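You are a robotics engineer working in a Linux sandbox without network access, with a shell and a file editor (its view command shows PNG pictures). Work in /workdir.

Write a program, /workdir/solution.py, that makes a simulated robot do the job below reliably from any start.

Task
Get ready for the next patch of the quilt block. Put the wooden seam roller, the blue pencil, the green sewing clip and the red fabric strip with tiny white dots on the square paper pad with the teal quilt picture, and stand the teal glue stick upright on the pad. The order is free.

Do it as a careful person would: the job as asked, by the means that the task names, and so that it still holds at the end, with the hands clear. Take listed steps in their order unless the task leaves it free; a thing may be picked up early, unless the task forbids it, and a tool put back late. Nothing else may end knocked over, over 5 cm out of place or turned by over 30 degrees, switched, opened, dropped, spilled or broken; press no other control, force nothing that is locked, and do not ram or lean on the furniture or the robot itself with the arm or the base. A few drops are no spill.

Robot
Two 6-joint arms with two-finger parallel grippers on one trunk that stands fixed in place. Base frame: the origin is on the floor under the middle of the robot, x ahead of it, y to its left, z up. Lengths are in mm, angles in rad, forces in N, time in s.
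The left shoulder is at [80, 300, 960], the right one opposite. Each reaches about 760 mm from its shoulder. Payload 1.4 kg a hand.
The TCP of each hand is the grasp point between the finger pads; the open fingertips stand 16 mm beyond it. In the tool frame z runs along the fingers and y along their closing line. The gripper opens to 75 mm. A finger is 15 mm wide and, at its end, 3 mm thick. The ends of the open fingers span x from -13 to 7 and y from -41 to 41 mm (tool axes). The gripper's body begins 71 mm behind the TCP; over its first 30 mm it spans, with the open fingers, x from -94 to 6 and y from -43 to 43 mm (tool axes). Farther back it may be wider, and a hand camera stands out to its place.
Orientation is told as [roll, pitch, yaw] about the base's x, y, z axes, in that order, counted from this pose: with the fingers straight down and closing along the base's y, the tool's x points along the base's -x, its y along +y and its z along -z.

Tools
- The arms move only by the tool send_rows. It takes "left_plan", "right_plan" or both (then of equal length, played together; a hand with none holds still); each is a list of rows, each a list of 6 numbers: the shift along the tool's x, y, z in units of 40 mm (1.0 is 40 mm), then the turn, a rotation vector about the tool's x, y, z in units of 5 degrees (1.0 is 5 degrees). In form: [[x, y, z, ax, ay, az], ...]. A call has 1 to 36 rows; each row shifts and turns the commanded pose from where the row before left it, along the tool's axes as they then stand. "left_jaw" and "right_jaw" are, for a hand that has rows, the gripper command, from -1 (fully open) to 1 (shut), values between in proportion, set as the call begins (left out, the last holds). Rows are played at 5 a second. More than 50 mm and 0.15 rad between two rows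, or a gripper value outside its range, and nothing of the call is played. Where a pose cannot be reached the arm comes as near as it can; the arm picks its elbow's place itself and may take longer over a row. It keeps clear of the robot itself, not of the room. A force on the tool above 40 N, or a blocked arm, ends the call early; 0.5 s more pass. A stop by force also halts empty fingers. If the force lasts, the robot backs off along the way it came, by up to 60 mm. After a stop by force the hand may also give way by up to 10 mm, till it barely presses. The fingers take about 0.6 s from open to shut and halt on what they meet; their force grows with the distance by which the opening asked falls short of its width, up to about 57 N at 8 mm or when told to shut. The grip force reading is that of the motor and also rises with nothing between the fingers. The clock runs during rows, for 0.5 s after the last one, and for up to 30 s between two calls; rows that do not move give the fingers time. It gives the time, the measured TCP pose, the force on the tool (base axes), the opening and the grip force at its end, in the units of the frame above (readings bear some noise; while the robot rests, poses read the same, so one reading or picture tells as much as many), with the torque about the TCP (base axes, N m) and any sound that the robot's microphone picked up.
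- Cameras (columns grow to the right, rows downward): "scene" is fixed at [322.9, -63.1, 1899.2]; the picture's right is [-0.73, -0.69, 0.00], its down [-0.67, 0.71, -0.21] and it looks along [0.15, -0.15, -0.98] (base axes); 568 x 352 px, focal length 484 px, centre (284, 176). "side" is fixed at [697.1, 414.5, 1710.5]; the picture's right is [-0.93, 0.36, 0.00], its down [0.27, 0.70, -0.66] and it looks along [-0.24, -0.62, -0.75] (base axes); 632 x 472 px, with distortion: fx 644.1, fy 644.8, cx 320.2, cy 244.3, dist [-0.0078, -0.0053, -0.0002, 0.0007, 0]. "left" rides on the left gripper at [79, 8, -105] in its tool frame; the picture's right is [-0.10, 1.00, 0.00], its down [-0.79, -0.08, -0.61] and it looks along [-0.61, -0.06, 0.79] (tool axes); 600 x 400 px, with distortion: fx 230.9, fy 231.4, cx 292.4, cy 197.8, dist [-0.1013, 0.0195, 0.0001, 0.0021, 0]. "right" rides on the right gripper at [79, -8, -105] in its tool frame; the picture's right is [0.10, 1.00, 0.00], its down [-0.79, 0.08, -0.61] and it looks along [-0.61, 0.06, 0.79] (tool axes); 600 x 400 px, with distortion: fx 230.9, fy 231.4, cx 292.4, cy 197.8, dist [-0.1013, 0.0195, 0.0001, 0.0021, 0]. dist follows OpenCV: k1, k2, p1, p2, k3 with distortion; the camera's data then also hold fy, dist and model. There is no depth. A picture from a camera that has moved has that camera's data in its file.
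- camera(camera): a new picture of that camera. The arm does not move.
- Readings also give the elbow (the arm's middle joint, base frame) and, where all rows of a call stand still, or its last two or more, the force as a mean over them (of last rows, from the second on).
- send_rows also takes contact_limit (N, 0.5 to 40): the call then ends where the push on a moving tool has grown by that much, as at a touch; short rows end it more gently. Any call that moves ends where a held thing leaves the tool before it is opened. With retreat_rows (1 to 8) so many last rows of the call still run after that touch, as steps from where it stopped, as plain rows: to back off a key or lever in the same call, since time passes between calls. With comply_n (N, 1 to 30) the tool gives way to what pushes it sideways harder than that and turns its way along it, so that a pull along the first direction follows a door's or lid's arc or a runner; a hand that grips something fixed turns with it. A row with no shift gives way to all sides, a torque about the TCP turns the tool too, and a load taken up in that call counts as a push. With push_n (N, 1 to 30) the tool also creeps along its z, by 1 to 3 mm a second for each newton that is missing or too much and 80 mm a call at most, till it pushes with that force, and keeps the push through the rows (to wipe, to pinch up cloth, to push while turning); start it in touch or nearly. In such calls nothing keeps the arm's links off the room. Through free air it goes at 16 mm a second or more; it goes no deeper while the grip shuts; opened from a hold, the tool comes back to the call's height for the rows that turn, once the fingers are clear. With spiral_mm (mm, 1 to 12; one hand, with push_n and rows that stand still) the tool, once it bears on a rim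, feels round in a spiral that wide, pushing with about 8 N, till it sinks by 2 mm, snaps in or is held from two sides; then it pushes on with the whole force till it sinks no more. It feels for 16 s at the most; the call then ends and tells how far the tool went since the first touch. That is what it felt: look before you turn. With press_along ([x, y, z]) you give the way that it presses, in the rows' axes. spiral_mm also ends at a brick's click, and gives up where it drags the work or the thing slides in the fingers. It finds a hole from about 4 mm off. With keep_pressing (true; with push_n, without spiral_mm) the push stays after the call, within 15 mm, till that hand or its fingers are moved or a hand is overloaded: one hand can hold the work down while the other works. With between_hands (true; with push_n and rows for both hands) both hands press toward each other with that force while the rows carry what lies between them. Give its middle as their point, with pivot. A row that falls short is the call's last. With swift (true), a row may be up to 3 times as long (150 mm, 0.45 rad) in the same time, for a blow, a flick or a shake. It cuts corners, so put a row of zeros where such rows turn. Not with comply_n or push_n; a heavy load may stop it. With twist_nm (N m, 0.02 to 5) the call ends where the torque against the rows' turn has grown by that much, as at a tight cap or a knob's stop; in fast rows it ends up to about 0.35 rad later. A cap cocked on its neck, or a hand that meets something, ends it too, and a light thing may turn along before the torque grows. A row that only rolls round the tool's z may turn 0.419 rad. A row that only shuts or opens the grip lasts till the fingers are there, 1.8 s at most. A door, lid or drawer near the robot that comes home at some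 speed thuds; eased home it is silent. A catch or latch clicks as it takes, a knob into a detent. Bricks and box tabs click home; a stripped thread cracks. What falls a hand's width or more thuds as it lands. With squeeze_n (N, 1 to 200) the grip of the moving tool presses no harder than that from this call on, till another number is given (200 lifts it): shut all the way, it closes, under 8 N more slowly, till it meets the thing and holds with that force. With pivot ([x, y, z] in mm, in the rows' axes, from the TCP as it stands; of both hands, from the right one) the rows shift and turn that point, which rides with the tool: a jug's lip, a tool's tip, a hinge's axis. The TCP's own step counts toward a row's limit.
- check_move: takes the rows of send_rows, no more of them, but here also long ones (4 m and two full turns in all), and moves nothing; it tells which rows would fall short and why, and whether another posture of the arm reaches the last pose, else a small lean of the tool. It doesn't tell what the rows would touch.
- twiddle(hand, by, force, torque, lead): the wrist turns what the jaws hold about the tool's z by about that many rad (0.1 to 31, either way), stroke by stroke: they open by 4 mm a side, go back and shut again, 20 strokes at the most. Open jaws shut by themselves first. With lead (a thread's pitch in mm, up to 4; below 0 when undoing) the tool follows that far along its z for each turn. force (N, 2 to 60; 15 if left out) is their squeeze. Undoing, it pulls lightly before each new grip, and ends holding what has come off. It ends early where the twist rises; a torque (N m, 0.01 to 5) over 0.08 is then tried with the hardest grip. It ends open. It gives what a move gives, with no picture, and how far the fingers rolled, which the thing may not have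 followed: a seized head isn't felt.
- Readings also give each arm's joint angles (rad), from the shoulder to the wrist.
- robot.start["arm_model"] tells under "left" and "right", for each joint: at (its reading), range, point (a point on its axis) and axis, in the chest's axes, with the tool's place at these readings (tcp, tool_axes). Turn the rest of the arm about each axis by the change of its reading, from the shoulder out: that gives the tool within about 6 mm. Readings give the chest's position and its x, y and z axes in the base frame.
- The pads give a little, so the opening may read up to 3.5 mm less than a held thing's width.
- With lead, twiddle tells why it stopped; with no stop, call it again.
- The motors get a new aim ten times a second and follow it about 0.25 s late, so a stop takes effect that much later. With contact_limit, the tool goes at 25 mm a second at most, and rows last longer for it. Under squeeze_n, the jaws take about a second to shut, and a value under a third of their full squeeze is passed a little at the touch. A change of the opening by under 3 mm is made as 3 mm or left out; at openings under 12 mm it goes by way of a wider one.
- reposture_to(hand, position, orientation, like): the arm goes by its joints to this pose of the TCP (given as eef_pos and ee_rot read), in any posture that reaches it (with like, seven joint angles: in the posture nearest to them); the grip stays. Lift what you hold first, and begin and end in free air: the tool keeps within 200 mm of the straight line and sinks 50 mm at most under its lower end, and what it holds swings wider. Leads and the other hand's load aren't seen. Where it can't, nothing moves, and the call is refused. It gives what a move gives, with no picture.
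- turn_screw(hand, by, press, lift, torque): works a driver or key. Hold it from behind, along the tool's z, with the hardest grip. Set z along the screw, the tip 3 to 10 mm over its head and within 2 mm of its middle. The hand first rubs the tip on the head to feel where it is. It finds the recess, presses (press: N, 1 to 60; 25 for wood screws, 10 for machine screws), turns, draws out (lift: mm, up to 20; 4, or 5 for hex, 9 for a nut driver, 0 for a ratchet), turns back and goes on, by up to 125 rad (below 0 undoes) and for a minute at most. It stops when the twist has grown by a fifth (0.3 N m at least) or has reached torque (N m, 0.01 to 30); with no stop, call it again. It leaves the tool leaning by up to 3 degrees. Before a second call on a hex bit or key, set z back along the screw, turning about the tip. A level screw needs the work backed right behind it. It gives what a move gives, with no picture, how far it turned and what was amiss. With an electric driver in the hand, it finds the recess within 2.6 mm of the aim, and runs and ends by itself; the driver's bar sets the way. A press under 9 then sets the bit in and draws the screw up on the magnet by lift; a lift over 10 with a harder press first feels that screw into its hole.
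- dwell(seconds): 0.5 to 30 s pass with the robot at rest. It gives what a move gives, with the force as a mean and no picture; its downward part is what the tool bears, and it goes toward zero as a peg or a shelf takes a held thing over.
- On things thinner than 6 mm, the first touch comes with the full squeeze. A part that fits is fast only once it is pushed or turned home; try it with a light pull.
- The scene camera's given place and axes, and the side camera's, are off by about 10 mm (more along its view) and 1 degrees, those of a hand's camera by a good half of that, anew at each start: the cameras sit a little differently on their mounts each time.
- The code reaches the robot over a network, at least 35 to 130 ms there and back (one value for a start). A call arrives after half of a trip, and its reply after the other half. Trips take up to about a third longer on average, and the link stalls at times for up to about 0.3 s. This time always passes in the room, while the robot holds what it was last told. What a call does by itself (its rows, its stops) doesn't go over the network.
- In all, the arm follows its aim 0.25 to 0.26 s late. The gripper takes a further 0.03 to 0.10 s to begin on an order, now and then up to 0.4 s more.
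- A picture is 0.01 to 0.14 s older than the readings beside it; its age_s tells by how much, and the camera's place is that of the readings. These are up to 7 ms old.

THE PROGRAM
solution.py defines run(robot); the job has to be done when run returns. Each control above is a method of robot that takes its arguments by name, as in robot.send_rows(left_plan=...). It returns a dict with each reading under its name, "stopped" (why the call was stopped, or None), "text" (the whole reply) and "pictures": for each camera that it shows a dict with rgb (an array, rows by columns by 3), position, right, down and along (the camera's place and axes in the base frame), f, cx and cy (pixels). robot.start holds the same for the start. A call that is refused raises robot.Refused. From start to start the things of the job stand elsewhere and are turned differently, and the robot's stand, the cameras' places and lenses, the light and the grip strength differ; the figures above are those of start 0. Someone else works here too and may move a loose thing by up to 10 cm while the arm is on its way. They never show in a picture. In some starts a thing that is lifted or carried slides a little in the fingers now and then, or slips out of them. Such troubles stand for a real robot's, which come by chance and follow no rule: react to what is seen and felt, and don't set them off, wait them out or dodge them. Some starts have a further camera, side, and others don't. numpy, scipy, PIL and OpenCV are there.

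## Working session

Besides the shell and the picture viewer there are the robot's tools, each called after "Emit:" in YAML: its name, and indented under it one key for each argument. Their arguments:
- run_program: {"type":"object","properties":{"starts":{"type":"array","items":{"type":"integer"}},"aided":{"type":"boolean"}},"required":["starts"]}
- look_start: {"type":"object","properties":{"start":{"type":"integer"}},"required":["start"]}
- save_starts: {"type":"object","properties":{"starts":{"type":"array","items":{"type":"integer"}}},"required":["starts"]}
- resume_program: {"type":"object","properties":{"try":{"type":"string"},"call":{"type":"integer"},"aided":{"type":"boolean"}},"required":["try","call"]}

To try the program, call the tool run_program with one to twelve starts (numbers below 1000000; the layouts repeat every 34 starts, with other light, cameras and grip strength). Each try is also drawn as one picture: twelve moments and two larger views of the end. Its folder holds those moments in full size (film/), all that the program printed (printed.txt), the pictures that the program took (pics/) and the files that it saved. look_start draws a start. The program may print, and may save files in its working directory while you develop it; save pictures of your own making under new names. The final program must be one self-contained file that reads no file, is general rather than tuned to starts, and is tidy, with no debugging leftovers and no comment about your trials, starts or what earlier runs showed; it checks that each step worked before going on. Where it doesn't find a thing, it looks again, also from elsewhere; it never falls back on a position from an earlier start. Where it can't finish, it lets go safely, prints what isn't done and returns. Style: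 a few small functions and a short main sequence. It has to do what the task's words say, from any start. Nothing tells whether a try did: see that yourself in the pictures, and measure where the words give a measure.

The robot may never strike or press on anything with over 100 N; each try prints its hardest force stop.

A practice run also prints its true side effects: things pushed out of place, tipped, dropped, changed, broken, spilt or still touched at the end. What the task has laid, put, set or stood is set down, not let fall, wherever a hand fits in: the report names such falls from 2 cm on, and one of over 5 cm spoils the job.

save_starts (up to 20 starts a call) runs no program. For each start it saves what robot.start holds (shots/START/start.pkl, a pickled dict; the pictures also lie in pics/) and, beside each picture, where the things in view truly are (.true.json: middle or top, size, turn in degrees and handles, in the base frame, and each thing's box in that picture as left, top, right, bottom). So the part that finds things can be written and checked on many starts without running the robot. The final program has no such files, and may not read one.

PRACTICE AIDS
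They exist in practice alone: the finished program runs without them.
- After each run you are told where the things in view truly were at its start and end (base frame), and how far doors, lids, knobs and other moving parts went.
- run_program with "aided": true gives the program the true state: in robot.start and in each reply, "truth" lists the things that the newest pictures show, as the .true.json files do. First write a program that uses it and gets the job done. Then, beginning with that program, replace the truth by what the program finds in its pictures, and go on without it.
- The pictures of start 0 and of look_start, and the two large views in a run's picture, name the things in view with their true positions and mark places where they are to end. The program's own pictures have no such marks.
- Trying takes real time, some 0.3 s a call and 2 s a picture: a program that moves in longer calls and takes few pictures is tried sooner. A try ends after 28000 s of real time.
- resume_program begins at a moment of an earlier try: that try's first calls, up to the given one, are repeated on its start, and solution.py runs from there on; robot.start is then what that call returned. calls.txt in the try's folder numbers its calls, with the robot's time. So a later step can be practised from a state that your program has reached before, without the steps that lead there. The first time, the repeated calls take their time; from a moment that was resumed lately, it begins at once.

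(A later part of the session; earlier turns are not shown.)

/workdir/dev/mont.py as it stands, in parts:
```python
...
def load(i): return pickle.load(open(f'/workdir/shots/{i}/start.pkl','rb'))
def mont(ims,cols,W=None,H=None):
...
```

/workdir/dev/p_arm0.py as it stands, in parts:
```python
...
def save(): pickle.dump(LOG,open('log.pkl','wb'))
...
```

```bash
cd /workdir/dev; ls -la; cat p_head.py p_view.py p_pad.py p_kin.py
```

```text
total 158128
drwxr-xr-x 2 agent agent     4096 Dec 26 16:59 .
drwxr-xr-x 7 agent agent     4096 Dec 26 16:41 ..
-rw-r--r-- 1 agent agent     1976 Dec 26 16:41 base0.py
-rw-r--r-- 1 agent agent 52336068 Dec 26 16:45 cal.pkl
-rw-r--r-- 1 agent agent 50882540 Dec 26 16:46 cal2.pkl
-rw-r--r-- 1 agent agent     1065 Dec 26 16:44 cam0.py
-rw-r--r-- 1 agent agent      747 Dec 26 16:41 e1.py
-rw-r--r-- 1 agent agent     1117 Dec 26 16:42 e2.py
-rw-r--r-- 1 agent agent     1290 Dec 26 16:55 e3.py
-rw-r--r-- 1 agent agent     3669 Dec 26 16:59 e4.py
-rw-r--r-- 1 agent agent  1894136 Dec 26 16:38 h0.png
-rw-r--r-- 1 agent agent     1594 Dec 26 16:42 kin0.py
-rw-r--r-- 1 agent agent  1851105 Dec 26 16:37 m0.png
-rw-r--r-- 1 agent agent  1794245 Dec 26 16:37 m12.png
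-rw-r--r-- 1 agent agent   609836 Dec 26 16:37 m18.png
-rw-r--r-- 1 agent agent  1954976 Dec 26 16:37 m6.png
-rw-r--r-- 1 agent agent      459 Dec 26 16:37 mont.py
-rw-r--r-- 1 agent agent     8964 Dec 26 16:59 p_arm0.py
-rw-r--r-- 1 agent agent     1723 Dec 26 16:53 p_head.py
-rw-r--r-- 1 agent agent     2395 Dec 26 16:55 p_kin.py
-rw-r--r-- 1 agent agent     4755 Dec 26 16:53 p_pad.py
-rw-r--r-- 1 agent agent     1617 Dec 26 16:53 p_view.py
-rw-r--r-- 1 agent agent     2428 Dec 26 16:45 padfit0.py
-rw-r--r-- 1 agent agent  1533541 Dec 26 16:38 s0.png
-rw-r--r-- 1 agent agent 48049630 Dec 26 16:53 scene.pkl
-rw-r--r-- 1 agent agent      441 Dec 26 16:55 t.py
-rw-r--r-- 1 agent agent     1823 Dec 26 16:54 t2.py
-rw-r--r-- 1 agent agent     1642 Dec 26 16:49 t3.py
-rw-r--r-- 1 agent agent     3198 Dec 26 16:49 t4.py
-rw-r--r-- 1 agent agent     4008 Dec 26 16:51 t5.py
-rw-r--r-- 1 agent agent   898617 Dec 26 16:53 z.png
"""Put the seam roller, pencil, sewing clip, dotted strip and glue stick on the paper pad.

The pad's printed cover is the yardstick: it fixes the table frame for the scene camera, and each
arm measures its own joint errors and camera mount against it. Lengths are mm, angles rad.
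"""
from dataclasses import dataclass, replace
from itertools import product

import cv2
import numpy as np
from scipy.optimize import least_squares
from scipy.spatial.transform import Rotation

TABLE, PAD_TOP = 900.0, 906.7
PAD_HALF = np.array([92.0, 95.0])
UP = np.array([0.0, 0.0, 1.0])
rad = np.radians


# ---------------------------------------------------------------- geometry

def turn(axis, angle):
    """Rotation matrices about the x, y or z axis (0, 1, 2)."""
    angle = np.asarray(angle, float)
    i, j = (axis + 1) % 3, (axis + 2) % 3
    out = np.zeros(angle.shape + (3, 3))
    out[..., axis, axis] = 1
    out[..., i, i] = out[..., j, j] = np.cos(angle)
    out[..., j, i] = np.sin(angle)
    out[..., i, j] = -np.sin(angle)
    return out


def spin(vector):
    return Rotation.from_rotvec(vector).as_matrix()


def rotvec(matrix):
    return Rotation.from_matrix(matrix).as_rotvec()


def wrap(angle, period=2 * np.pi):
    return (angle + period / 2) % period - period / 2


def unit(angle):
    return np.stack([np.cos(angle), np.sin(angle)], -1)


def at_height(xy, z):
    xy = np.asarray(xy, float)
    return np.concatenate([xy, np.broadcast_to(z, xy.shape[:-1])[..., None]], -1)


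def grid(low, high, step):
    """Points of a rectangle as an image-shaped array: x along its columns, y along its rows."""
    return np.stack(np.meshgrid(np.arange(low[0], high[0], step), np.arange(low[1], high[1], step)), -1)


# ---------------------------------------------------------------- pictures

@dataclass
class View:
    """A picture with its lens, and the place and axes (columns) of its camera."""
    rgb: np.ndarray
    lens: np.ndarray
    dist: np.ndarray
    place: np.ndarray
    axes: np.ndarray

    @staticmethod
    def of(picture):
        f = picture["f"]
        lens = np.array([[f, 0, picture["cx"]], [0, picture.get("fy", f), picture["cy"]], [0, 0, 1.0]])
        axes = spin(rotvec(np.array([picture["right"], picture["down"], picture["along"]], float).T))
        return View(np.asarray(picture["rgb"], np.float32), lens, np.array(picture.get("dist", [0] * 5), float),
                    np.array(picture["position"], float), axes)

    def nudged(self, change):
        return replace(self, place=self.place + change[:3], axes=spin(change[3:]) @ self.axes)

    def pixels(self, points):
        local = (points - self.place) @ self.axes
        x, y = (local[..., i] / np.maximum(local[..., 2], 1e-3) for i in (0, 1))
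        k1, k2, p1, p2, k3 = self.dist
        r2 = np.minimum(x * x + y * y, 9)
        gain = 1 + r2 * (k1 + r2 * (k2 + r2 * k3))
        bent = np.stack([x * gain + 2 * p1 * x * y + p2 * (r2 + 2 * x * x),
                         y * gain + 2 * p2 * x * y + p1 * (r2 + 2 * y * y)], -1)
        return np.clip(bent * self.lens.diagonal()[:2] + self.lens[:2, 2], -1e4, 1e4)

    def colours(self, points):
        """Colours at an image-shaped array of points; black outside the picture."""
        return cv2.remap(self.rgb, self.pixels(points).astype(np.float32), None, cv2.INTER_LINEAR)


# ---------------------------------------------------------------- the pad

LOGS = (10.6, 28.1, 45.9, 63.1)     # half widths of the quilt block's nested squares
BLOCK_Y, BANNER_Y = -8.2, 57.9      # the block's middle and the banner's lower edge on the cover


@dataclass
class Pad:
    middle: np.ndarray
    yaw: float

    def outward(self, xy):
        """Cover coordinates to table coordinates."""
        return self.middle + xy @ turn(2, self.yaw)[:2, :2].T

    def inward(self, xy):
        return (xy - self.middle) @ turn(2, self.yaw)[:2, :2]

    def margin(self, xy):
        """How far points lie inside the pad's outline."""
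        return (PAD_HALF - abs(self.inward(xy))).min(-1)

    def nudged(self, change):
        return Pad(self.middle + change[:2], self.yaw + change[2])


def cover_tealness(xy):
    """How teal the cover's print is at points of the cover."""
    x, y = xy[..., 0], xy[..., 1] - BLOCK_Y
    ring = np.maximum(abs(x), abs(y))
    teal = (ring < LOGS[3]) & (np.searchsorted(LOGS, np.maximum(x, y)) == np.searchsorted(LOGS, ring))
    banner = (xy[..., 1] > BANNER_Y) & (abs(xy) < PAD_HALF).all(-1)
    return np.where(ring < LOGS[0], -1.5, teal + 0.85 * banner).astype(np.float32)


def cover_edges():
    """Points on the borders of the teal print, and their normals toward the lighter side."""
    (a, b, c, d), (w, h), low = LOGS, PAD_HALF - [0, BLOCK_Y], BANNER_Y - BLOCK_Y
    outlines = ([(-w, low), (w, low), (w, h), (-w, h), (-w, low)],
                [(-d, c), (-c, c), (-c, b), (-b, b), (-b, a), (a, a), (a, -b), (b, -b), (b, -c), (c, -c),
                 (c, -d), (d, -d), (d, d), (-d, d), (-d, c)])
    points, normals = [], []
    for outline in map(np.array, outlines):
        for start, end in zip(outline, outline[1:]):
            length = np.linalg.norm(end - start)
            along = (end - start) / length
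            for s in np.linspace(3, length - 3, int(length / 5)):
                points.append(start + s * along + [0, BLOCK_Y])
                normals.append([along[1], -along[0]])
    return np.array(points), np.array(normals)


EDGE_POINTS, EDGE_NORMALS = cover_edges()


def match_cover(view, low, high, yaws, step=4.0):
    """The best match of the cover's print within a rectangle of the table: (score, pad)."""
    spots = grid(np.array(low) - 112, np.array(high) + 112, step)
    rgb = view.colours(at_height(spots, PAD_TOP))
    teal = (rgb[..., 2] - rgb[..., 0]) / (rgb.sum(-1) + 90)
    lit = rgb.max(-1) > 55
    teal = np.clip(teal - np.median(teal[lit] if lit.any() else 0), -0.1, 0.1) * lit
    teal += 0.004 * (np.indices(teal.shape).sum(0) % 2)     # keeps blank areas from matching
    window, best = grid((-112, -112), (112, 112), step), (-1.0, None)
    for yaw in yaws:
        scores = cv2.matchTemplate(teal.astype(np.float32), cover_tealness(Pad(np.zeros(2), yaw).inward(window)),
                                   cv2.TM_CCOEFF_NORMED)
        _, score, _, (column, row) = cv2.minMaxLoc(scores)
        if score > best[0]:
            best = score, Pad(spots[row, column] + 112, yaw)
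    return best


def edge_misfit(view, pad, reach):
    """Finds the print's edges near where they should be; gives their misfit (px) for any view and pad."""
    steps = np.arange(-reach - 1, reach + 1.01, 0.25)
    lines = at_height(pad.outward(EDGE_POINTS[:, None] + EDGE_NORMALS[:, None] * steps[:, None]), PAD_TOP)
    rgb = replace(view, rgb=cv2.GaussianBlur(view.rgb, (0, 0), 0.7)).colours(lines)
    rise = cv2.GaussianBlur(rgb[:, 8:, 0] - rgb[:, :-8, 0], (7, 1), 0)
    peak = rise.argmax(1)
    good = (rise.max(1) > 5) & (peak > 0) & (peak < rise.shape[1] - 1) & (rgb.max(-1).min(1) > 50)
    points, found = EDGE_POINTS[good], view.pixels(lines[good, peak[good] + 4])
    ahead = points + EDGE_NORMALS[good, ::-1] * [1, -1]
    along = view.pixels(at_height(pad.outward(ahead), PAD_TOP)) - view.pixels(at_height(pad.outward(points), PAD_TOP))
    across = along[:, ::-1] * [1, -1] / (np.linalg.norm(along, axis=1)[:, None] + 1e-9)
    return lambda v, p: ((v.pixels(at_height(p.outward(points), PAD_TOP)) - found) * across).sum(1)


def fit_cover(view, pad, camera_slack, pad_slack):
    """Moves camera and pad, each within its slack, till the print fits: (view, pad, share of edges that fit)."""
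    slack = np.r_[np.repeat(camera_slack, 3), np.repeat(pad_slack, (2, 1))]
    x = np.zeros(9)

    def moved(y):
        return view.nudged((y * slack)[:6]), pad.nudged((y * slack)[6:])

    for reach in (7, 5, 3, 2):
        misfit = edge_misfit(*moved(x), reach)
        x = least_squares(lambda y: np.r_[np.arcsinh(misfit(*moved(y)) * 6 / reach), 0.7 * y], x, max_nfev=20).x
    return *moved(x), (abs(misfit(*moved(x))) < 0.7).sum() / len(EDGE_POINTS)


# ---------------------------------------------------------------- arm kinematics

SHOULDER_OUT, UPPER_ARM, FOREARM, WRIST, ELBOW_ZERO = 20.0, 264.0, 252.2, 74.0, 0.240
WRIST_TO_TCP = np.array([44.0, 0.0, 166.3])
JOINT_LOW = np.array([-2.0, -0.45, 0.50, -1.45, -1.2, -1.95])
JOINT_HIGH = np.array([2.0, 1.9, 2.70, 1.48, 1.2, 1.95])
FINGERS_DOWN = np.diag([-1.0, 1.0, -1.0])
FINGERTIPS = np.array([[7.0, -39.3, 16.0], [7.0, 39.3, 16.0]])      # the corners that the hand camera sees


def tool_axes(heading, tilt=0.0, lean=0.0):
    """Fingers down, then swung sideways by lean and toward the heading by tilt; the camera trails."""
    return turn(2, heading) @ turn(1, np.negative(tilt)) @ turn(0, lean) @ FINGERS_DOWN


def forward(base, joints):
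    swing, shoulder, elbow, wrist, side, roll = np.moveaxis(joints, -1, 0)
    forearm, pitch = shoulder + elbow - ELBOW_ZERO, np.pi - shoulder - elbow - wrist
    out = SHOULDER_OUT + UPPER_ARM * np.sin(shoulder) + FOREARM * np.sin(forearm) + WRIST * np.sin(pitch)
    up = UPPER_ARM * np.cos(shoulder) + FOREARM * np.cos(forearm) - WRIST * np.cos(pitch)
    axes = turn(2, swing) @ turn(1, -pitch) @ turn(0, side) @ turn(2, roll) @ FINGERS_DOWN
    return base + at_height(unit(swing) * out[..., None], up) + axes @ WRIST_TO_TCP, axes


def inverse(base, place, axes):
    """Joint angles for poses; a pose beyond reach gives a straight elbow, which is out of range."""
    wrist = place - axes @ WRIST_TO_TCP - base
    swing = np.arctan2(wrist[..., 1], wrist[..., 0])
    local = turn(2, -swing) @ axes @ FINGERS_DOWN
    pitch = np.arctan2(-local[..., 0, 2], local[..., 2, 2])
    out = np.hypot(wrist[..., 0], wrist[..., 1]) - SHOULDER_OUT - WRIST * np.sin(pitch)
    up = wrist[..., 2] + WRIST * np.cos(pitch)
    bend = np.arccos(np.clip((out ** 2 + up ** 2 - UPPER_ARM ** 2 - FOREARM ** 2) / (2 * UPPER_ARM * FOREARM), -1, 1))
    shoulder = np.arctan2(out, up) - np.arctan2(FOREARM * np.sin(bend), UPPER_ARM + FOREARM * np.cos(bend))
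    return np.stack([swing, shoulder, bend + ELBOW_ZERO, np.pi - pitch - shoulder - bend - ELBOW_ZERO,
                     -np.arcsin(np.clip(local[..., 1, 2], -1, 1)), np.arctan2(local[..., 1, 0], local[..., 1, 1])], -1)


def joint_room(joints):
    """Distance to the nearest joint limit; below 0 the pose is out of reach."""
    return np.minimum(joints - JOINT_LOW, JOINT_HIGH - joints).min(-1)
```

```bash
cd /workdir/dev; cat p_arm0.py e4.py mont.py; ls ../runs ../runs/005_start16 ../shots/0 ../shots/0/pics
```

```text
class Arm:
    ERROR_SIZE = np.r_[rad([1.5, 2.5, 2.5, 3, 2, 2]), 25, 25, 4, 8, 8, 8, rad([0.7] * 3)]

    def __init__(self, robot, side):
        self.robot, self.side = robot, side
        points = robot.start["arm_model"][side]["point"]
        self.read_base = np.array(robot.start["chest position"]) + [*points[0][:2], points[1][2]]
        self.errors = np.zeros(15)
        self.read(robot.start)
        self.aim = self.read_pose
        camera = View.of(robot.start["pictures"][side])
        place, axes = self.read_pose
        self.camera = replace(camera, place=(camera.place - place) @ axes, axes=axes.T @ camera.axes)

    def read(self, reply):
        self.reply=reply
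        axes = Rotation.from_euler("xyz", reply[self.side + "_ee_rot"]).as_matrix() @ FINGERS_DOWN
        self.read_pose = np.array(reply[self.side + "_eef_pos"], float), axes
        self.read_joints = inverse(self.read_base, *self.read_pose)
        self.opening = reply[self.side + "_grip_width"]
        self.force=np.array(reply[self.side+"_force"])

    @property
    def base(self):
        return self.read_base + self.errors[6:9]

    @property
    def joints(self):
        return self.read_joints + self.errors[:6]

    @property
    def pose(self):
        return forward(self.base, self.joints)

    def view(self, rgb, read_joints, errors):
        place, axes = forward(self.read_base + errors[6:9], read_joints + errors[:6])
        camera = self.camera.nudged(errors[9:])
        return replace(camera, rgb=rgb, place=place + axes @ camera.place, axes=axes @ camera.axes)

    def look(self,tag=''):
        o=self.robot.camera(camera=self.side)
        rgb = np.asarray(o["pictures"][self.side]["rgb"], np.float32)
        v=self.view(rgb, self.read_joints, self.errors)
        LOG.append(dict(tag=tag,side=self.side,view=dict(v.__dict__,rgb=rgb.astype(np.uint8)),pose=self.pose,opening=self.opening,truth=o.get('truth')))
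        return v

    def play(self, path, opening=None, tag='',**options):
        rows, (place, axes) = [], self.aim
        for new_place, new_axes in zip(*forward(self.read_base, np.array(path) - self.errors[:6])):
            rows.append(np.r_[(new_place - place) @ axes / 40, np.degrees(rotvec(axes.T @ new_axes)) / 5].tolist())
            place, axes = new_place, new_axes
        if opening is not None:
            options[self.side + "_jaw"] = float(np.clip(1 - opening / 37.5, -1, 1))
        self.aim = place, axes
        for first in range(0, len(rows), 36):
            reply = self.robot.send_rows(**{self.side + "_plan": rows[first:first + 36]}, **options)
            self.read(reply)
            ex=[l for l in reply['text'].split('\n') if not l.startswith(('left_','right_','chest','time_s','left joints','right joints'))]
            if tag or ex:print(tag,self.side[0],'%.1f'%reply['time_s'],'at',self.pose[0],'lag',self.read_pose[0]-place,'F',self.force,'w',self.opening,reply[self.side+'_finger_force'],reply['stopped'] or '',ex or '')
            if reply["stopped"] or "out of reach" in reply["text"]:
                self.aim = self.read_pose
                return False
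        return True

    def aim_joints(self):
        return inverse(self.read_base, *self.aim) + self.errors[:6]

    def swing(self, joints, **k):
        start=self.aim_joints()
        n=int(np.ceil(np.abs((joints-start)*[600,500,400,330,300,300]).sum()/35))+2
        t=(1-np.cos(np.linspace(0,np.pi,n+1)[1:]))/2
        return self.play(list(start+t[:,None]*(joints-start))+[joints]*2,**k)

    def line(self, place, axes, step=20, hold=1,**k):
        p0,a0=forward(self.base,self.aim_joints());rv=rotvec(a0.T@axes)
        n=int(max(1,np.ceil(np.linalg.norm(place-p0)/step),np.ceil(np.linalg.norm(rv)/0.08)))
        t=np.r_[np.linspace(0,1,n+1)[1:],[1]*hold][:,None]
        return self.play(inverse(self.base,p0+t*(place-p0),a0@spin(t*rv)),**k)

    def settle(self, place, axes, tol=1.0, tries=3,**k):
        for _ in range(tries):
            e=place-self.pose[0]
            if np.linalg.norm(e)<tol:break
            self.line(forward(self.base,self.aim_joints())[0]+e,axes,**k)


def find_fingertips(pictures, camera):
    """Pixels of the two open fingertips: what stays dark in all pictures is the hand."""
    bright = cv2.GaussianBlur(np.max([rgb.max(-1) for rgb in pictures], 0), (0, 0), 0.6)
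    tips = []
    for u, v in camera.pixels(FINGERTIPS).astype(int):
        patch = cv2.resize(bright[v - 50:v + 60, u - 50:u + 50], None, fx=4, fy=4, interpolation=cv2.INTER_CUBIC)
        dark = patch < 0.4 * np.percentile(patch, 70) + 0.6 * np.percentile(patch, 3)
        _, labels, stats, _ = cv2.connectedComponentsWithStats(dark.astype(np.uint8))
        rows, columns = np.nonzero(labels == 1 + stats[1:, 4].argmax())
        tip = np.array([columns[rows < rows.min() + 4].mean(), rows.min()])
        tips.append((tip + 0.5) / 4 - 0.5 + [u - 50, v - 50])
    return np.array(tips)


def sight_pad(view, pad, rough):
    """The view with its camera moved to where the pad's print says that it is, or None."""
    leans = rad([-6, -3, 0, 3, 6] if rough else [0])
    tries = [view.nudged(np.array([0, 0, 0, a, b, 0])) for a in leans for b in leans]
    reach = 90 if rough else 24
    matches = [match_cover(v, pad.middle - reach, pad.middle + reach, pad.yaw + rad([-4, 0, 4]), 3.0) for v in tries]
    best = (0.5, None)
    for i in np.argsort([-score for score, _ in matches])[:3]:
        seen = matches[i][1]
        back = turn(2, pad.yaw - seen.yaw)
        guess = replace(view, place=back @ (view.place - [*seen.middle, 0]) + [*pad.middle, 0], axes=back @ tries[i].axes)
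        fitted, _, share = fit_cover(guess, pad, (30, rad(5)), (0, 0))
        if share > best[0]:
            best = share, fitted
    return best[1]


def fit_errors(arm, sightings, tips):
    def misfit(x):
        errors = x * arm.ERROR_SIZE
        parts = [x, np.zeros(0) if tips is None else (arm.camera.nudged(errors[9:]).pixels(FINGERTIPS) - tips).ravel() / 0.4]
        for read_joints, true in sightings:
            view = arm.view(None, read_joints, errors)
            parts += [(view.place - true.place) / 1.0, rotvec(view.axes @ true.axes.T) / rad(0.15)]
        return np.concatenate(parts)
    fit = least_squares(misfit, arm.errors / arm.ERROR_SIZE)
    arm.errors = fit.x * arm.ERROR_SIZE
    return abs(fit.fun[15:]).max()


def lookouts(arm, target, count):
    """Unlike postures, high over the table, from which the hand camera sees a spot in front of the fingers."""
    bearing = np.arctan2(*(target - arm.base[:2])[::-1])
    heading, tilt, lean, short, aside = (a.ravel() for a in np.meshgrid(
        bearing + rad(np.arange(-75, 76, 25)), rad([0, 10, 20, 30]), rad([-12, 0, 12]),
        np.arange(-40, 330, 30.0), [-60.0, 0, 60]))
    axes = tool_axes(heading, tilt, lean)
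    place = at_height(target - unit(bearing) * short[:, None] + unit(bearing + np.pi / 2) * aside[:, None], 1045)
    joints = inverse(arm.base, place, axes)
    seen = arm.camera.pixels(np.einsum("ni,nij->nj", [*target, TABLE] - place, axes))
    joints = joints[(joint_room(joints) > 0) & (place[:, 0] < 560) & (abs(seen - [295, 115]) < [150, 45]).all(1)]
    if not len(joints):
        return []
    chosen = [joints[np.linalg.norm(joints - joints.mean(0), axis=1).argmin()]]
    while len(chosen) < count:
        gaps = np.linalg.norm((joints[:, None] - chosen) * [1, 1, 1, 1, 1.5, 0.7], axis=2).min(1)
        chosen.append(joints[gaps.argmax()])
    return chosen


def calibrate(arm, pad):
    sightings, pictures = [], []
    for joints in lookouts(arm, pad.middle, 6):
        arm.swing(joints)
        view = arm.look('cal')
        pictures.append(view.rgb)
        true = sight_pad(view, pad, len(sightings)<2)
        if true is not None:

            sightings.append((arm.read_joints, true))
            fit_errors(arm, sightings, None)
        else:print(' no sight')
    w=fit_errors(arm, sightings, find_fingertips(pictures, arm.camera))
    print('cal',w,np.degrees(arm.errors[:6]),arm.errors[6:12],np.degrees(arm.errors[12:]))

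import pickle
LOG=[]
np.set_printoptions(precision=1,suppress=True,linewidth=200)
def save(): pickle.dump(LOG,open('log.pkl','wb'))
def begin(robot):
    A={h:Arm(robot,h) for h in('left','right')}
    for h,a in A.items():
        p,R=a.pose
        a.line(np.r_[p[:2],1025],R)
        a.park=np.array([1.0*np.sign(a.base[1]),0.1,1.45,1.25,0,0]);a.swing(a.park)
    v=View.of(robot.camera(camera='scene')['pictures']['scene'])
    sc,pad=match_cover(v,(250,-600),(750,600),rad(np.arange(0,360,6)))
    v,pad,share=fit_cover(v,pad,(12,rad(1)),(100,1))
    LOG.append(dict(tag='scene',view=v.__dict__,pad=pad.__dict__,truth=robot.start.get('truth')))
    T={t['name']:t for t in robot.start['truth']}
    tp=T['foundation paper pad'];tp=Pad(np.array(tp['centre'][:2]),rad(tp['yaw']))
    W=lambda xy:pad.outward(tp.inward(np.array(xy[:2])))
    return A,v,pad,T,W,pad.yaw-tp.yaw
def side_pic(robot,tag):
    for c in('side',):
        o=robot.camera(camera=c);LOG.append(dict(tag=tag,side=c,rgb=o['pictures'][c]['rgb'],truth=o['truth'],view=dict(View.of(o['pictures'][c]).__dict__,rgb=o['pictures'][c]['rgb'])))
    return {t['name']:t for t in o['truth']}
def show(T,n):
    t=T.get(n);print('    TRUE',t and {k:t[k] for k in t if k in('centre','yaw','tilt','own_corners','lies_open','top_z','foot_top_z')})
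def xfer(robot,a,name,xy,heads,op,to,dheads,h=0,press=8,carry=30,sq=200,tilts=range(0,55,5),lift=0):
    best=None
    for tilt in tilts:
      for hd in heads:
        for dh in dheads:
            R=tool_axes(hd,rad(tilt));R2=tool_axes(hd+dh,rad(tilt))
            m=min(joint_room(inverse(a.base,np.r_[p,z+h],r)) for p,r in((xy,R),(to,R2)) for z in(900,975))
            if m>0.02 and best is None:best=tilt,R,R2,hd,dh
    if best is None:print(name,'no plan');return
    tilt,R,R2,hd,dh=best;print('=====',name,tilt,np.degrees([hd,dh]))
    tip=np.array([7,0,16.]) if h==0 else np.array([0,0,4.])
    P=lambda xy,z,R:np.r_[xy,z+h]-R@tip
    up=lambda xy,R:np.r_[xy-R[:2,2]*60,1020]
    q=inverse(a.base,up(xy,R),tool_axes(hd,rad(max(tilt,20))));a.swing(np.clip(q,JOINT_LOW,JOINT_HIGH),opening=op)
    a.line(P(xy,945,R),R);a.settle(P(xy,945,R),R);a.look(name+' hover')
    a.line(P(xy,912,R),R,step=8);a.settle(P(xy,912,R),R)
    e=forward(a.base,a.aim_joints())[0]-a.pose[0];e[2]=0
    a.line(P(xy,900-press,R)+e,R,step=4,tag='down');print('   tip err',a.pose[0]-P(xy,900,R));a.look(name+' down')
    a.play([a.aim_joints()]*7,opening=0,squeeze_n=sq,tag='close');print('   tip err',a.pose[0]-P(xy,900,R));a.look(name+' closed')
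    a.line(P(xy,900+carry+8,R),R,step=6,tag='lift');a.look(name+' lifted');show(side_pic(robot,name+' lifted'),name)
    a.line(P(to,900+carry+8,R2),R2,step=15,tag='carry');a.settle(P(to,900+carry,R2),R2);a.look(name+' over');show(side_pic(robot,name+' over'),name)
    a.line(P(to,914,R2),R2,step=5);a.settle(P(to,914,R2),R2)
    e=forward(a.base,a.aim_joints())[0]-a.pose[0];e[2]=0
    a.line(P(to,902+lift,R2)+e,R2,step=3,tag='down');print('   tip err',a.pose[0]-P(to,PAD_TOP,R2))
    a.play([a.aim_joints()]*4,opening=a.opening+14,tag='open');a.look(name+' open')
    a.line(P(to,960,R2)-R2[:,2]*[20,20,0],R2,step=8);a.look(name+' left');show(side_pic(robot,name+' left'),name)
    q=inverse(a.base,up(to,R2),tool_axes(hd+dh,rad(max(tilt,20))));a.swing(np.clip(q,JOINT_LOW,JOINT_HIGH))
def run(robot):
    A,v,pad,T,W,dy=begin(robot)
    a=A['right'];calibrate(a,pad)
    var={16:0,11:1,8:2}[{-20:16,-7:11,-59:8}[int(T['foundation paper pad']['centre'][1])]]
    n='dotted fabric strip';S=lambda u,w:pad.middle+[u,w]
    if var==0:xfer(robot,a,n,W(T[n]['centre']),[dy-.1],26,S(-30,-50),[0,.3],press=14,carry=45)
    if var==1:xfer(robot,a,n,W(T[n]['centre']),[dy-.1],55,S(-30,-50),[0,.3],press=10,carry=45)
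    if var==2:xfer(robot,a,n,W(T[n]['centre']),[dy-.1+1.57,dy-.1-1.57],30,S(-30,-50),[0,.3],press=14,carry=60)
    for n,to,op in(('sewing clip',S(55,-60),40),('pencil',S(0,-5),36)):
        y=rad(T[n]['yaw'])+dy;H=[y,y+np.pi]
        xfer(robot,a,n,W(T[n]['centre']),H,op,to,[-y,np.pi-y])
    n='glue stick';xy=W(T[n]['centre']);b=np.arctan2(*(xy-a.base[:2])[::-1])
    xfer(robot,a,n,xy,[b],60,S(55,50),[.2],h=50,press=2,carry=25,lift=-2)
    a.swing(a.park)
    a=A['left'];calibrate(a,pad);n='seam roller';y=rad(T[n]['yaw'])+dy
    xfer(robot,a,n,W(T[n]['centre'])+unit(y)*10,[y,y+np.pi],55,S(-35,50),[-y,np.pi-y],carry=35)
    a.swing(a.park)
    o=robot.camera(camera='scene');LOG.append(dict(tag='end',view=dict(v.__dict__,rgb=o['pictures']['scene']['rgb']),truth=o['truth']))
    save()
import pickle,numpy as np,cv2,json,sys
from PIL import Image
def load(i): return pickle.load(open(f'/workdir/shots/{i}/start.pkl','rb'))
def mont(ims,cols,W=None,H=None):
    W=W or max(i.shape[1] for i in ims);H=H or max(i.shape[0] for i in ims)
    rows=(len(ims)+cols-1)//cols
    M=np.zeros((rows*H,cols*W,3),np.uint8)
    for k,i in enumerate(ims):
        i=i[:H,:W]
        M[k//cols*H:k//cols*H+i.shape[0],k%cols*W:k%cols*W+i.shape[1]]=i
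    return M
../runs:
002_start1
003_start11
003_start16
003_start8
004_start16
005_start16

../runs/005_start16:
calls.txt
film
film.png
log.pkl
pics
printed.txt
solution.py

../shots/0:
pics
start.pkl

../shots/0/pics:
000_left.json
000_left.png
000_left.true.json
000_right.json
000_right.png
000_right.true.json
000_scene.json
000_scene.png
000_scene.true.json
000_side.json
000_side.png
000_side.true.json
```

```bash
cd /workdir/dev; cat > v.py <<'E'
from mont import *
L=pickle.load(open('/workdir/runs/005_start16/log.pkl','rb'))
print([(i,l['tag'],l.get('side')) for i,l in enumerate(L)])
ims=[np.asarray(l['view']['rgb']).astype(np.uint8) for l in L if l['tag']=='cal']
Image.fromarray(mont([cv2.resize(i,None,fx=.75,fy=.75) for i in ims],4)).save('z.png')
E
python3 v.py; cat ../runs/005_start16/printed.txt | cut -c1-220 | head -70
```

```text
[(0, 'scene', None), (1, 'cal', 'right'), (2, 'cal', 'right'), (3, 'cal', 'right'), (4, 'cal', 'right'), (5, 'cal', 'right'), (6, 'cal', 'right'), (7, 'dotted fabric strip hover', 'right'), (8, 'dotted fabric strip down', 'right'), (9, 'dotted fabric strip closed', 'right'), (10, 'dotted fabric strip lifted', 'right'), (11, 'dotted fabric strip lifted', 'side'), (12, 'dotted fabric strip over', 'right'), (13, 'dotted fabric strip over', 'side'), (14, 'dotted fabric strip open', 'right'), (15, 'dotted fabric strip left', 'right'), (16, 'dotted fabric strip left', 'side'), (17, 'sewing clip hover', 'right'), (18, 'sewing clip down', 'right'), (19, 'sewing clip closed', 'right'), (20, 'sewing clip lifted', 'right'), (21, 'sewing clip lifted', 'side'), (22, 'sewing clip over', 'right'), (23, 'sewing clip over', 'side'), (24, 'sewing clip open', 'right'), (25, 'sewing clip left', 'right'), (26, 'sewing clip left', 'side'), (27, 'pencil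 hover', 'right'), (28, 'pencil down', 'right'), (29, 'pencil closed', 'right'), (30, 'pencil lifted', 'right'), (31, 'pencil lifted', 'side'), (32, 'pencil over', 'right'), (33, 'pencil over', 'side'), (34, 'pencil open', 'right'), (35, 'pencil left', 'right'), (36, 'pencil left', 'side'), (37, 'glue stick hover', 'right'), (38, 'glue stick down', 'right'), (39, 'glue stick closed', 'right'), (40, 'glue stick lifted', 'right'), (41, 'glue stick lifted', 'side'), (42, 'glue stick over', 'right'), (43, 'glue stick over', 'side'), (44, 'glue stick open', 'right'), (45, 'glue stick left', 'right'), (46, 'glue stick left', 'side'), (47, 'cal', 'left'), (48, 'cal', 'left'), (49, 'cal', 'left'), (50, 'cal', 'left'), (51, 'cal', 'left'), (52, 'cal', 'left'), (53, 'seam roller hover', 'left'), (54, 'seam roller down', 'left'), (55, 'seam roller closed', 'left'), (56, 'seam roller lifted', 'left'), (57, 'seam roller lifted', 'side'), (58, 'seam roller over', 'left'), (59, 'seam roller over', 'side'), (60, 'seam roller open', 'left'), (61, 'seam roller left', 'left'), (62, 'seam roller left', 'side'), (63, 'end', None)]
cal 3.0652805193090544 [-0.1  0.   1.7  0.5 -1.9 -0.6] [-5.8  6.5  6.   3.9 -1.6 -6.3] [-1.   0.1  0.2]
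===== dotted fabric strip 20 [353.8   0. ]
down r 101.3 at [ 536.2 -170.3  917.5] lag [ 5.8  1.2 14.4] F [4.6 1.3 5.6] w 25.9 0.2  
   tip err [5.7 1.3 0.1]
close r 104.0 at [ 537.5 -170.4  917.7] lag [ 7.2  1.1 14.6] F [5.1 1.4 5.7] w 1.4 49.7  
   tip err [7.1 1.2 0.2]
lift r 107.3 at [ 532.5 -171.1  975.1] lag [1.9 0.5 4.8] F [-8.3 -3.1 -2.7] w 1.4 49.2  
    TRUE {'centre': [544.0, -173.0, 958.0], 'top_z': 972.0, 'own_corners': [[502.0, -162.0, 943.0], [510.0, -187.0, 958.0], [589.0, -185.0, 959.0], [581.0, -163.0, 956.0]], 'lies_open': 0.62}
carry r 110.3 at [433.8 -65.8 964.8] lag [ 1.1 -0.8 -5.8] F [5.3 3.  1.4] w 1.4 49.4  
    TRUE {'centre': [444.0, -68.0, 945.0], 'top_z': 957.0, 'own_corners': [[402.0, -56.0, 931.0], [410.0, -82.0, 946.0], [489.0, -80.0, 945.0], [481.0, -57.0, 942.0]], 'lies_open': 0.6}
down r 119.0 at [433.3 -64.6 925.9] lag [0.9 3.  6.5] F [5.9 3.4 5.2] w 1.4 49.3  
   tip err [0.5 0.4 1.7]
open r 125.6 at [433.1 -64.6 926.3] lag [0.7 3.  6.9] F [-1.7  0.   0.2] w 15.5 0.0  
    TRUE {'centre': [442.0, -66.0, 911.0], 'top_z': 920.0, 'own_corners': [[393.0, -51.0, 907.0], [406.0, -81.0, 907.0], [488.0, -83.0, 909.0], [483.0, -54.0, 908.0]], 'lies_open': 0.89}
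===== sewing clip 25 [ 426.5 -426.5]
down r 151.2 at [ 420.9 -185.   916.4] lag [1.  0.9 7.1] F [-1.4 -0.1  1.9] w 39.6 0.5  
   tip err [ 0.8 -0.1 -1.1]
close r 153.5 at [ 421.2 -184.6  916.4] lag [1.3 1.3 7.1] F [1.2 0.4 2. ] w 0.0 40.1  
   tip err [ 1.1  0.3 -1.1]
lift r 156.0 at [ 418.7 -185.9  948.1] lag [-1.1 -1.  -7.6] F [ 0.9 -0.1 -1.6] w 0.0 40.1  
    TRUE {'centre': [478.0, -264.0, 904.0], 'yaw': 85.0, 'tilt': 0, 'foot_top_z': [900.0, 908.0]}
carry r 160.0 at [518.2 -74.9 959.4] lag [ 1.8 -0.1  4.1] F [-7.7 -3.9 -2.8] w 0.0 40.4  
    TRUE {'centre': [478.0, -264.0, 904.0], 'yaw': 85.0, 'tilt': 0, 'foot_top_z': [900.0, 908.0]}
down r 169.7 at [516.2 -74.6 924.6] lag [-0.6 -0.7  5.1] F [4.8 2.6 4.5] w 0.0 40.7  
   tip err [-0.1  0.3  0.4]
open r 171.7 at [516.2 -74.9 924.9] lag [-0.6 -1.   5.4] F [-0.7  0.6 -0.1] w 14.0 0.1  
    TRUE {'centre': [478.0, -264.0, 904.0], 'yaw': 85.0, 'tilt': 0, 'foot_top_z': [900.0, 908.0]}
===== pencil 20 [ 285.5 -285.5]
down r 196.3 at [ 361.5 -287.4  917. ] lag [ 2.3 -0.8  7.8] F [1.3 0.8 6.4] w 36.0 0.5  
   tip err [ 0.8 -0.3 -0.4]
close r 198.8 at [ 356.1 -288.3  916.5] lag [-3.1 -1.7  7. ] F [0.3 1.1 4.6] w 5.4 52.1  
   tip err [-4.6 -1.2 -0.9]
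lift r 201.3 at [ 360.3 -287.6  951.4] lag [-0.4 -0.4 -4.2] F [-0.1 -0.3 -2. ] w 5.4 51.6  
    TRUE {'centre': [375.0, -291.0, 938.0], 'yaw': -74.0, 'tilt': 24, 'foot_top_z': [933.0, 943.0]}
carry r 206.3 at [466.7 -20.  957.4] lag [ 3.8 -0.2  2. ] F [6.3 4.4 2.9] w 5.4 52.0  
    TRUE {'centre': [472.0, -24.0, 925.0], 'yaw': 1.0, 'tilt': 23, 'foot_top_z': [919.0, 931.0]}
down r 215.9 at [462.9 -20.6 925.2] lag [ 0.5 -1.3  5.7] F [4.4 2.6 4.6] w 5.2 52.3  
   tip err [ 0.1 -0.7  1. ]
open r 217.6 at [463.3 -20.4 925.2] lag [ 0.9 -1.1  5.7] F [0.9 1.2 1.8] w 19.3 0.1  
    TRUE {'centre': [474.0, -21.0, 911.0], 'yaw': 1.0, 'tilt': 0, 'foot_top_z': [907.0, 915.0]}
===== glue stick 50 [26.1 11.5]
down r 240.6 at [600.5 -25.8 956.3] lag [1.1 1.1 5.8] F [1.8 1.4 2. ] w 59.2 0.0  
   tip err [1.6 1.6 3.8]
close r 243.2 at [600.3 -25.4 953.4] lag [1.  1.5 2.9] F [2.  1.2 1.3] w 22.7 51.8  
   tip err [1.4 2.  0.8]
lift r 245.3 at [598.1 -27.1 979.1] lag [-0.6  0.4 -6.5] F [-3.  -1.7 -2.6] w 22.7 51.6  
    TRUE {'centre': [606.0, -29.0, 968.0], 'yaw': -90.0, 'tilt': 1, 'foot_top_z': [928.0, 1008.0]}
carry r 247.7 at [515.9  31.6 974.1] lag [  1.9  -1.5 -11.7] F [5.6 2.9 0.7] w 22.7 51.7  
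    TRUE {'centre': [523.0, 29.0, 965.0], 'yaw': -79.0, 'tilt': 2, 'foot_top_z': [924.0, 1006.0]}
down r 256.1 at [517.4  36.4 958.4] lag [5.  2.2 5.9] F [4.4 2.2 2.1] w 22.7 51.6  
   tip err [ 3.1  3.2 -0.9]
open r 258.6 at [518.   35.4 958.5] lag [5.6 1.2 6. ] F [-0.3  0.1 -0.5] w 36.7 0.1  
    TRUE {'centre': [528.0, 32.0, 947.0], 'yaw': -79.0, 'tilt': 0, 'foot_top_z': [907.0, 987.0]}
 no sight
 no sight
 no sight
 no sight
 no sight
 no sight
cal 0.2453417858546203 [0. 0. 0. 0. 0. 0.] [ 0.   0.   0.  -4.6 -1.7 14.1] [ 0.4  0.1 -0.6]
===== seam roller 15 [ 701.5 -341.5]
down l 350.8 at [363.5 130.  922.7] lag [ 1.6 -1.7 13.4] F [1.2 0.3 8.2] w 54.9 0.1  
   tip err [ 0.6 -1.3  5.4]
close l 353.1 at [363.9 128.6 922.3] lag [ 2.  -3.1 13. ] F [-1.1  0.7  6.2] w 25.7 51.9  
   tip err [ 1.  -2.7  5. ]
lift l 355.8 at [362.7 129.9 957.6] lag [-0.2 -1.4 -2.7] F [-2.9  2.5 -3. ] w 25.6 51.9  
    TRUE {'centre': [380.0, 136.0, 945.0], 'yaw': 167.0, 'tilt': 5, 'foot_top_z': [928.0, 963.0]}
carry l 358.4 at [431.6  35.5 960.4] lag [2.3 0.4 0.1] F [-4.7  4.  -3.1] w 25.6 51.8  
    TRUE {'centre': [450.0, 51.0, 944.0], 'yaw': -175.0, 'tilt': 4, 'foot_top_z': [928.0, 960.0]}
down l 368.3 at [430.3  35.2 931.2] lag [ 4.3 -1.8 11.9] F [ 5.2 -4.   7.6] w 25.4 52.2  
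```

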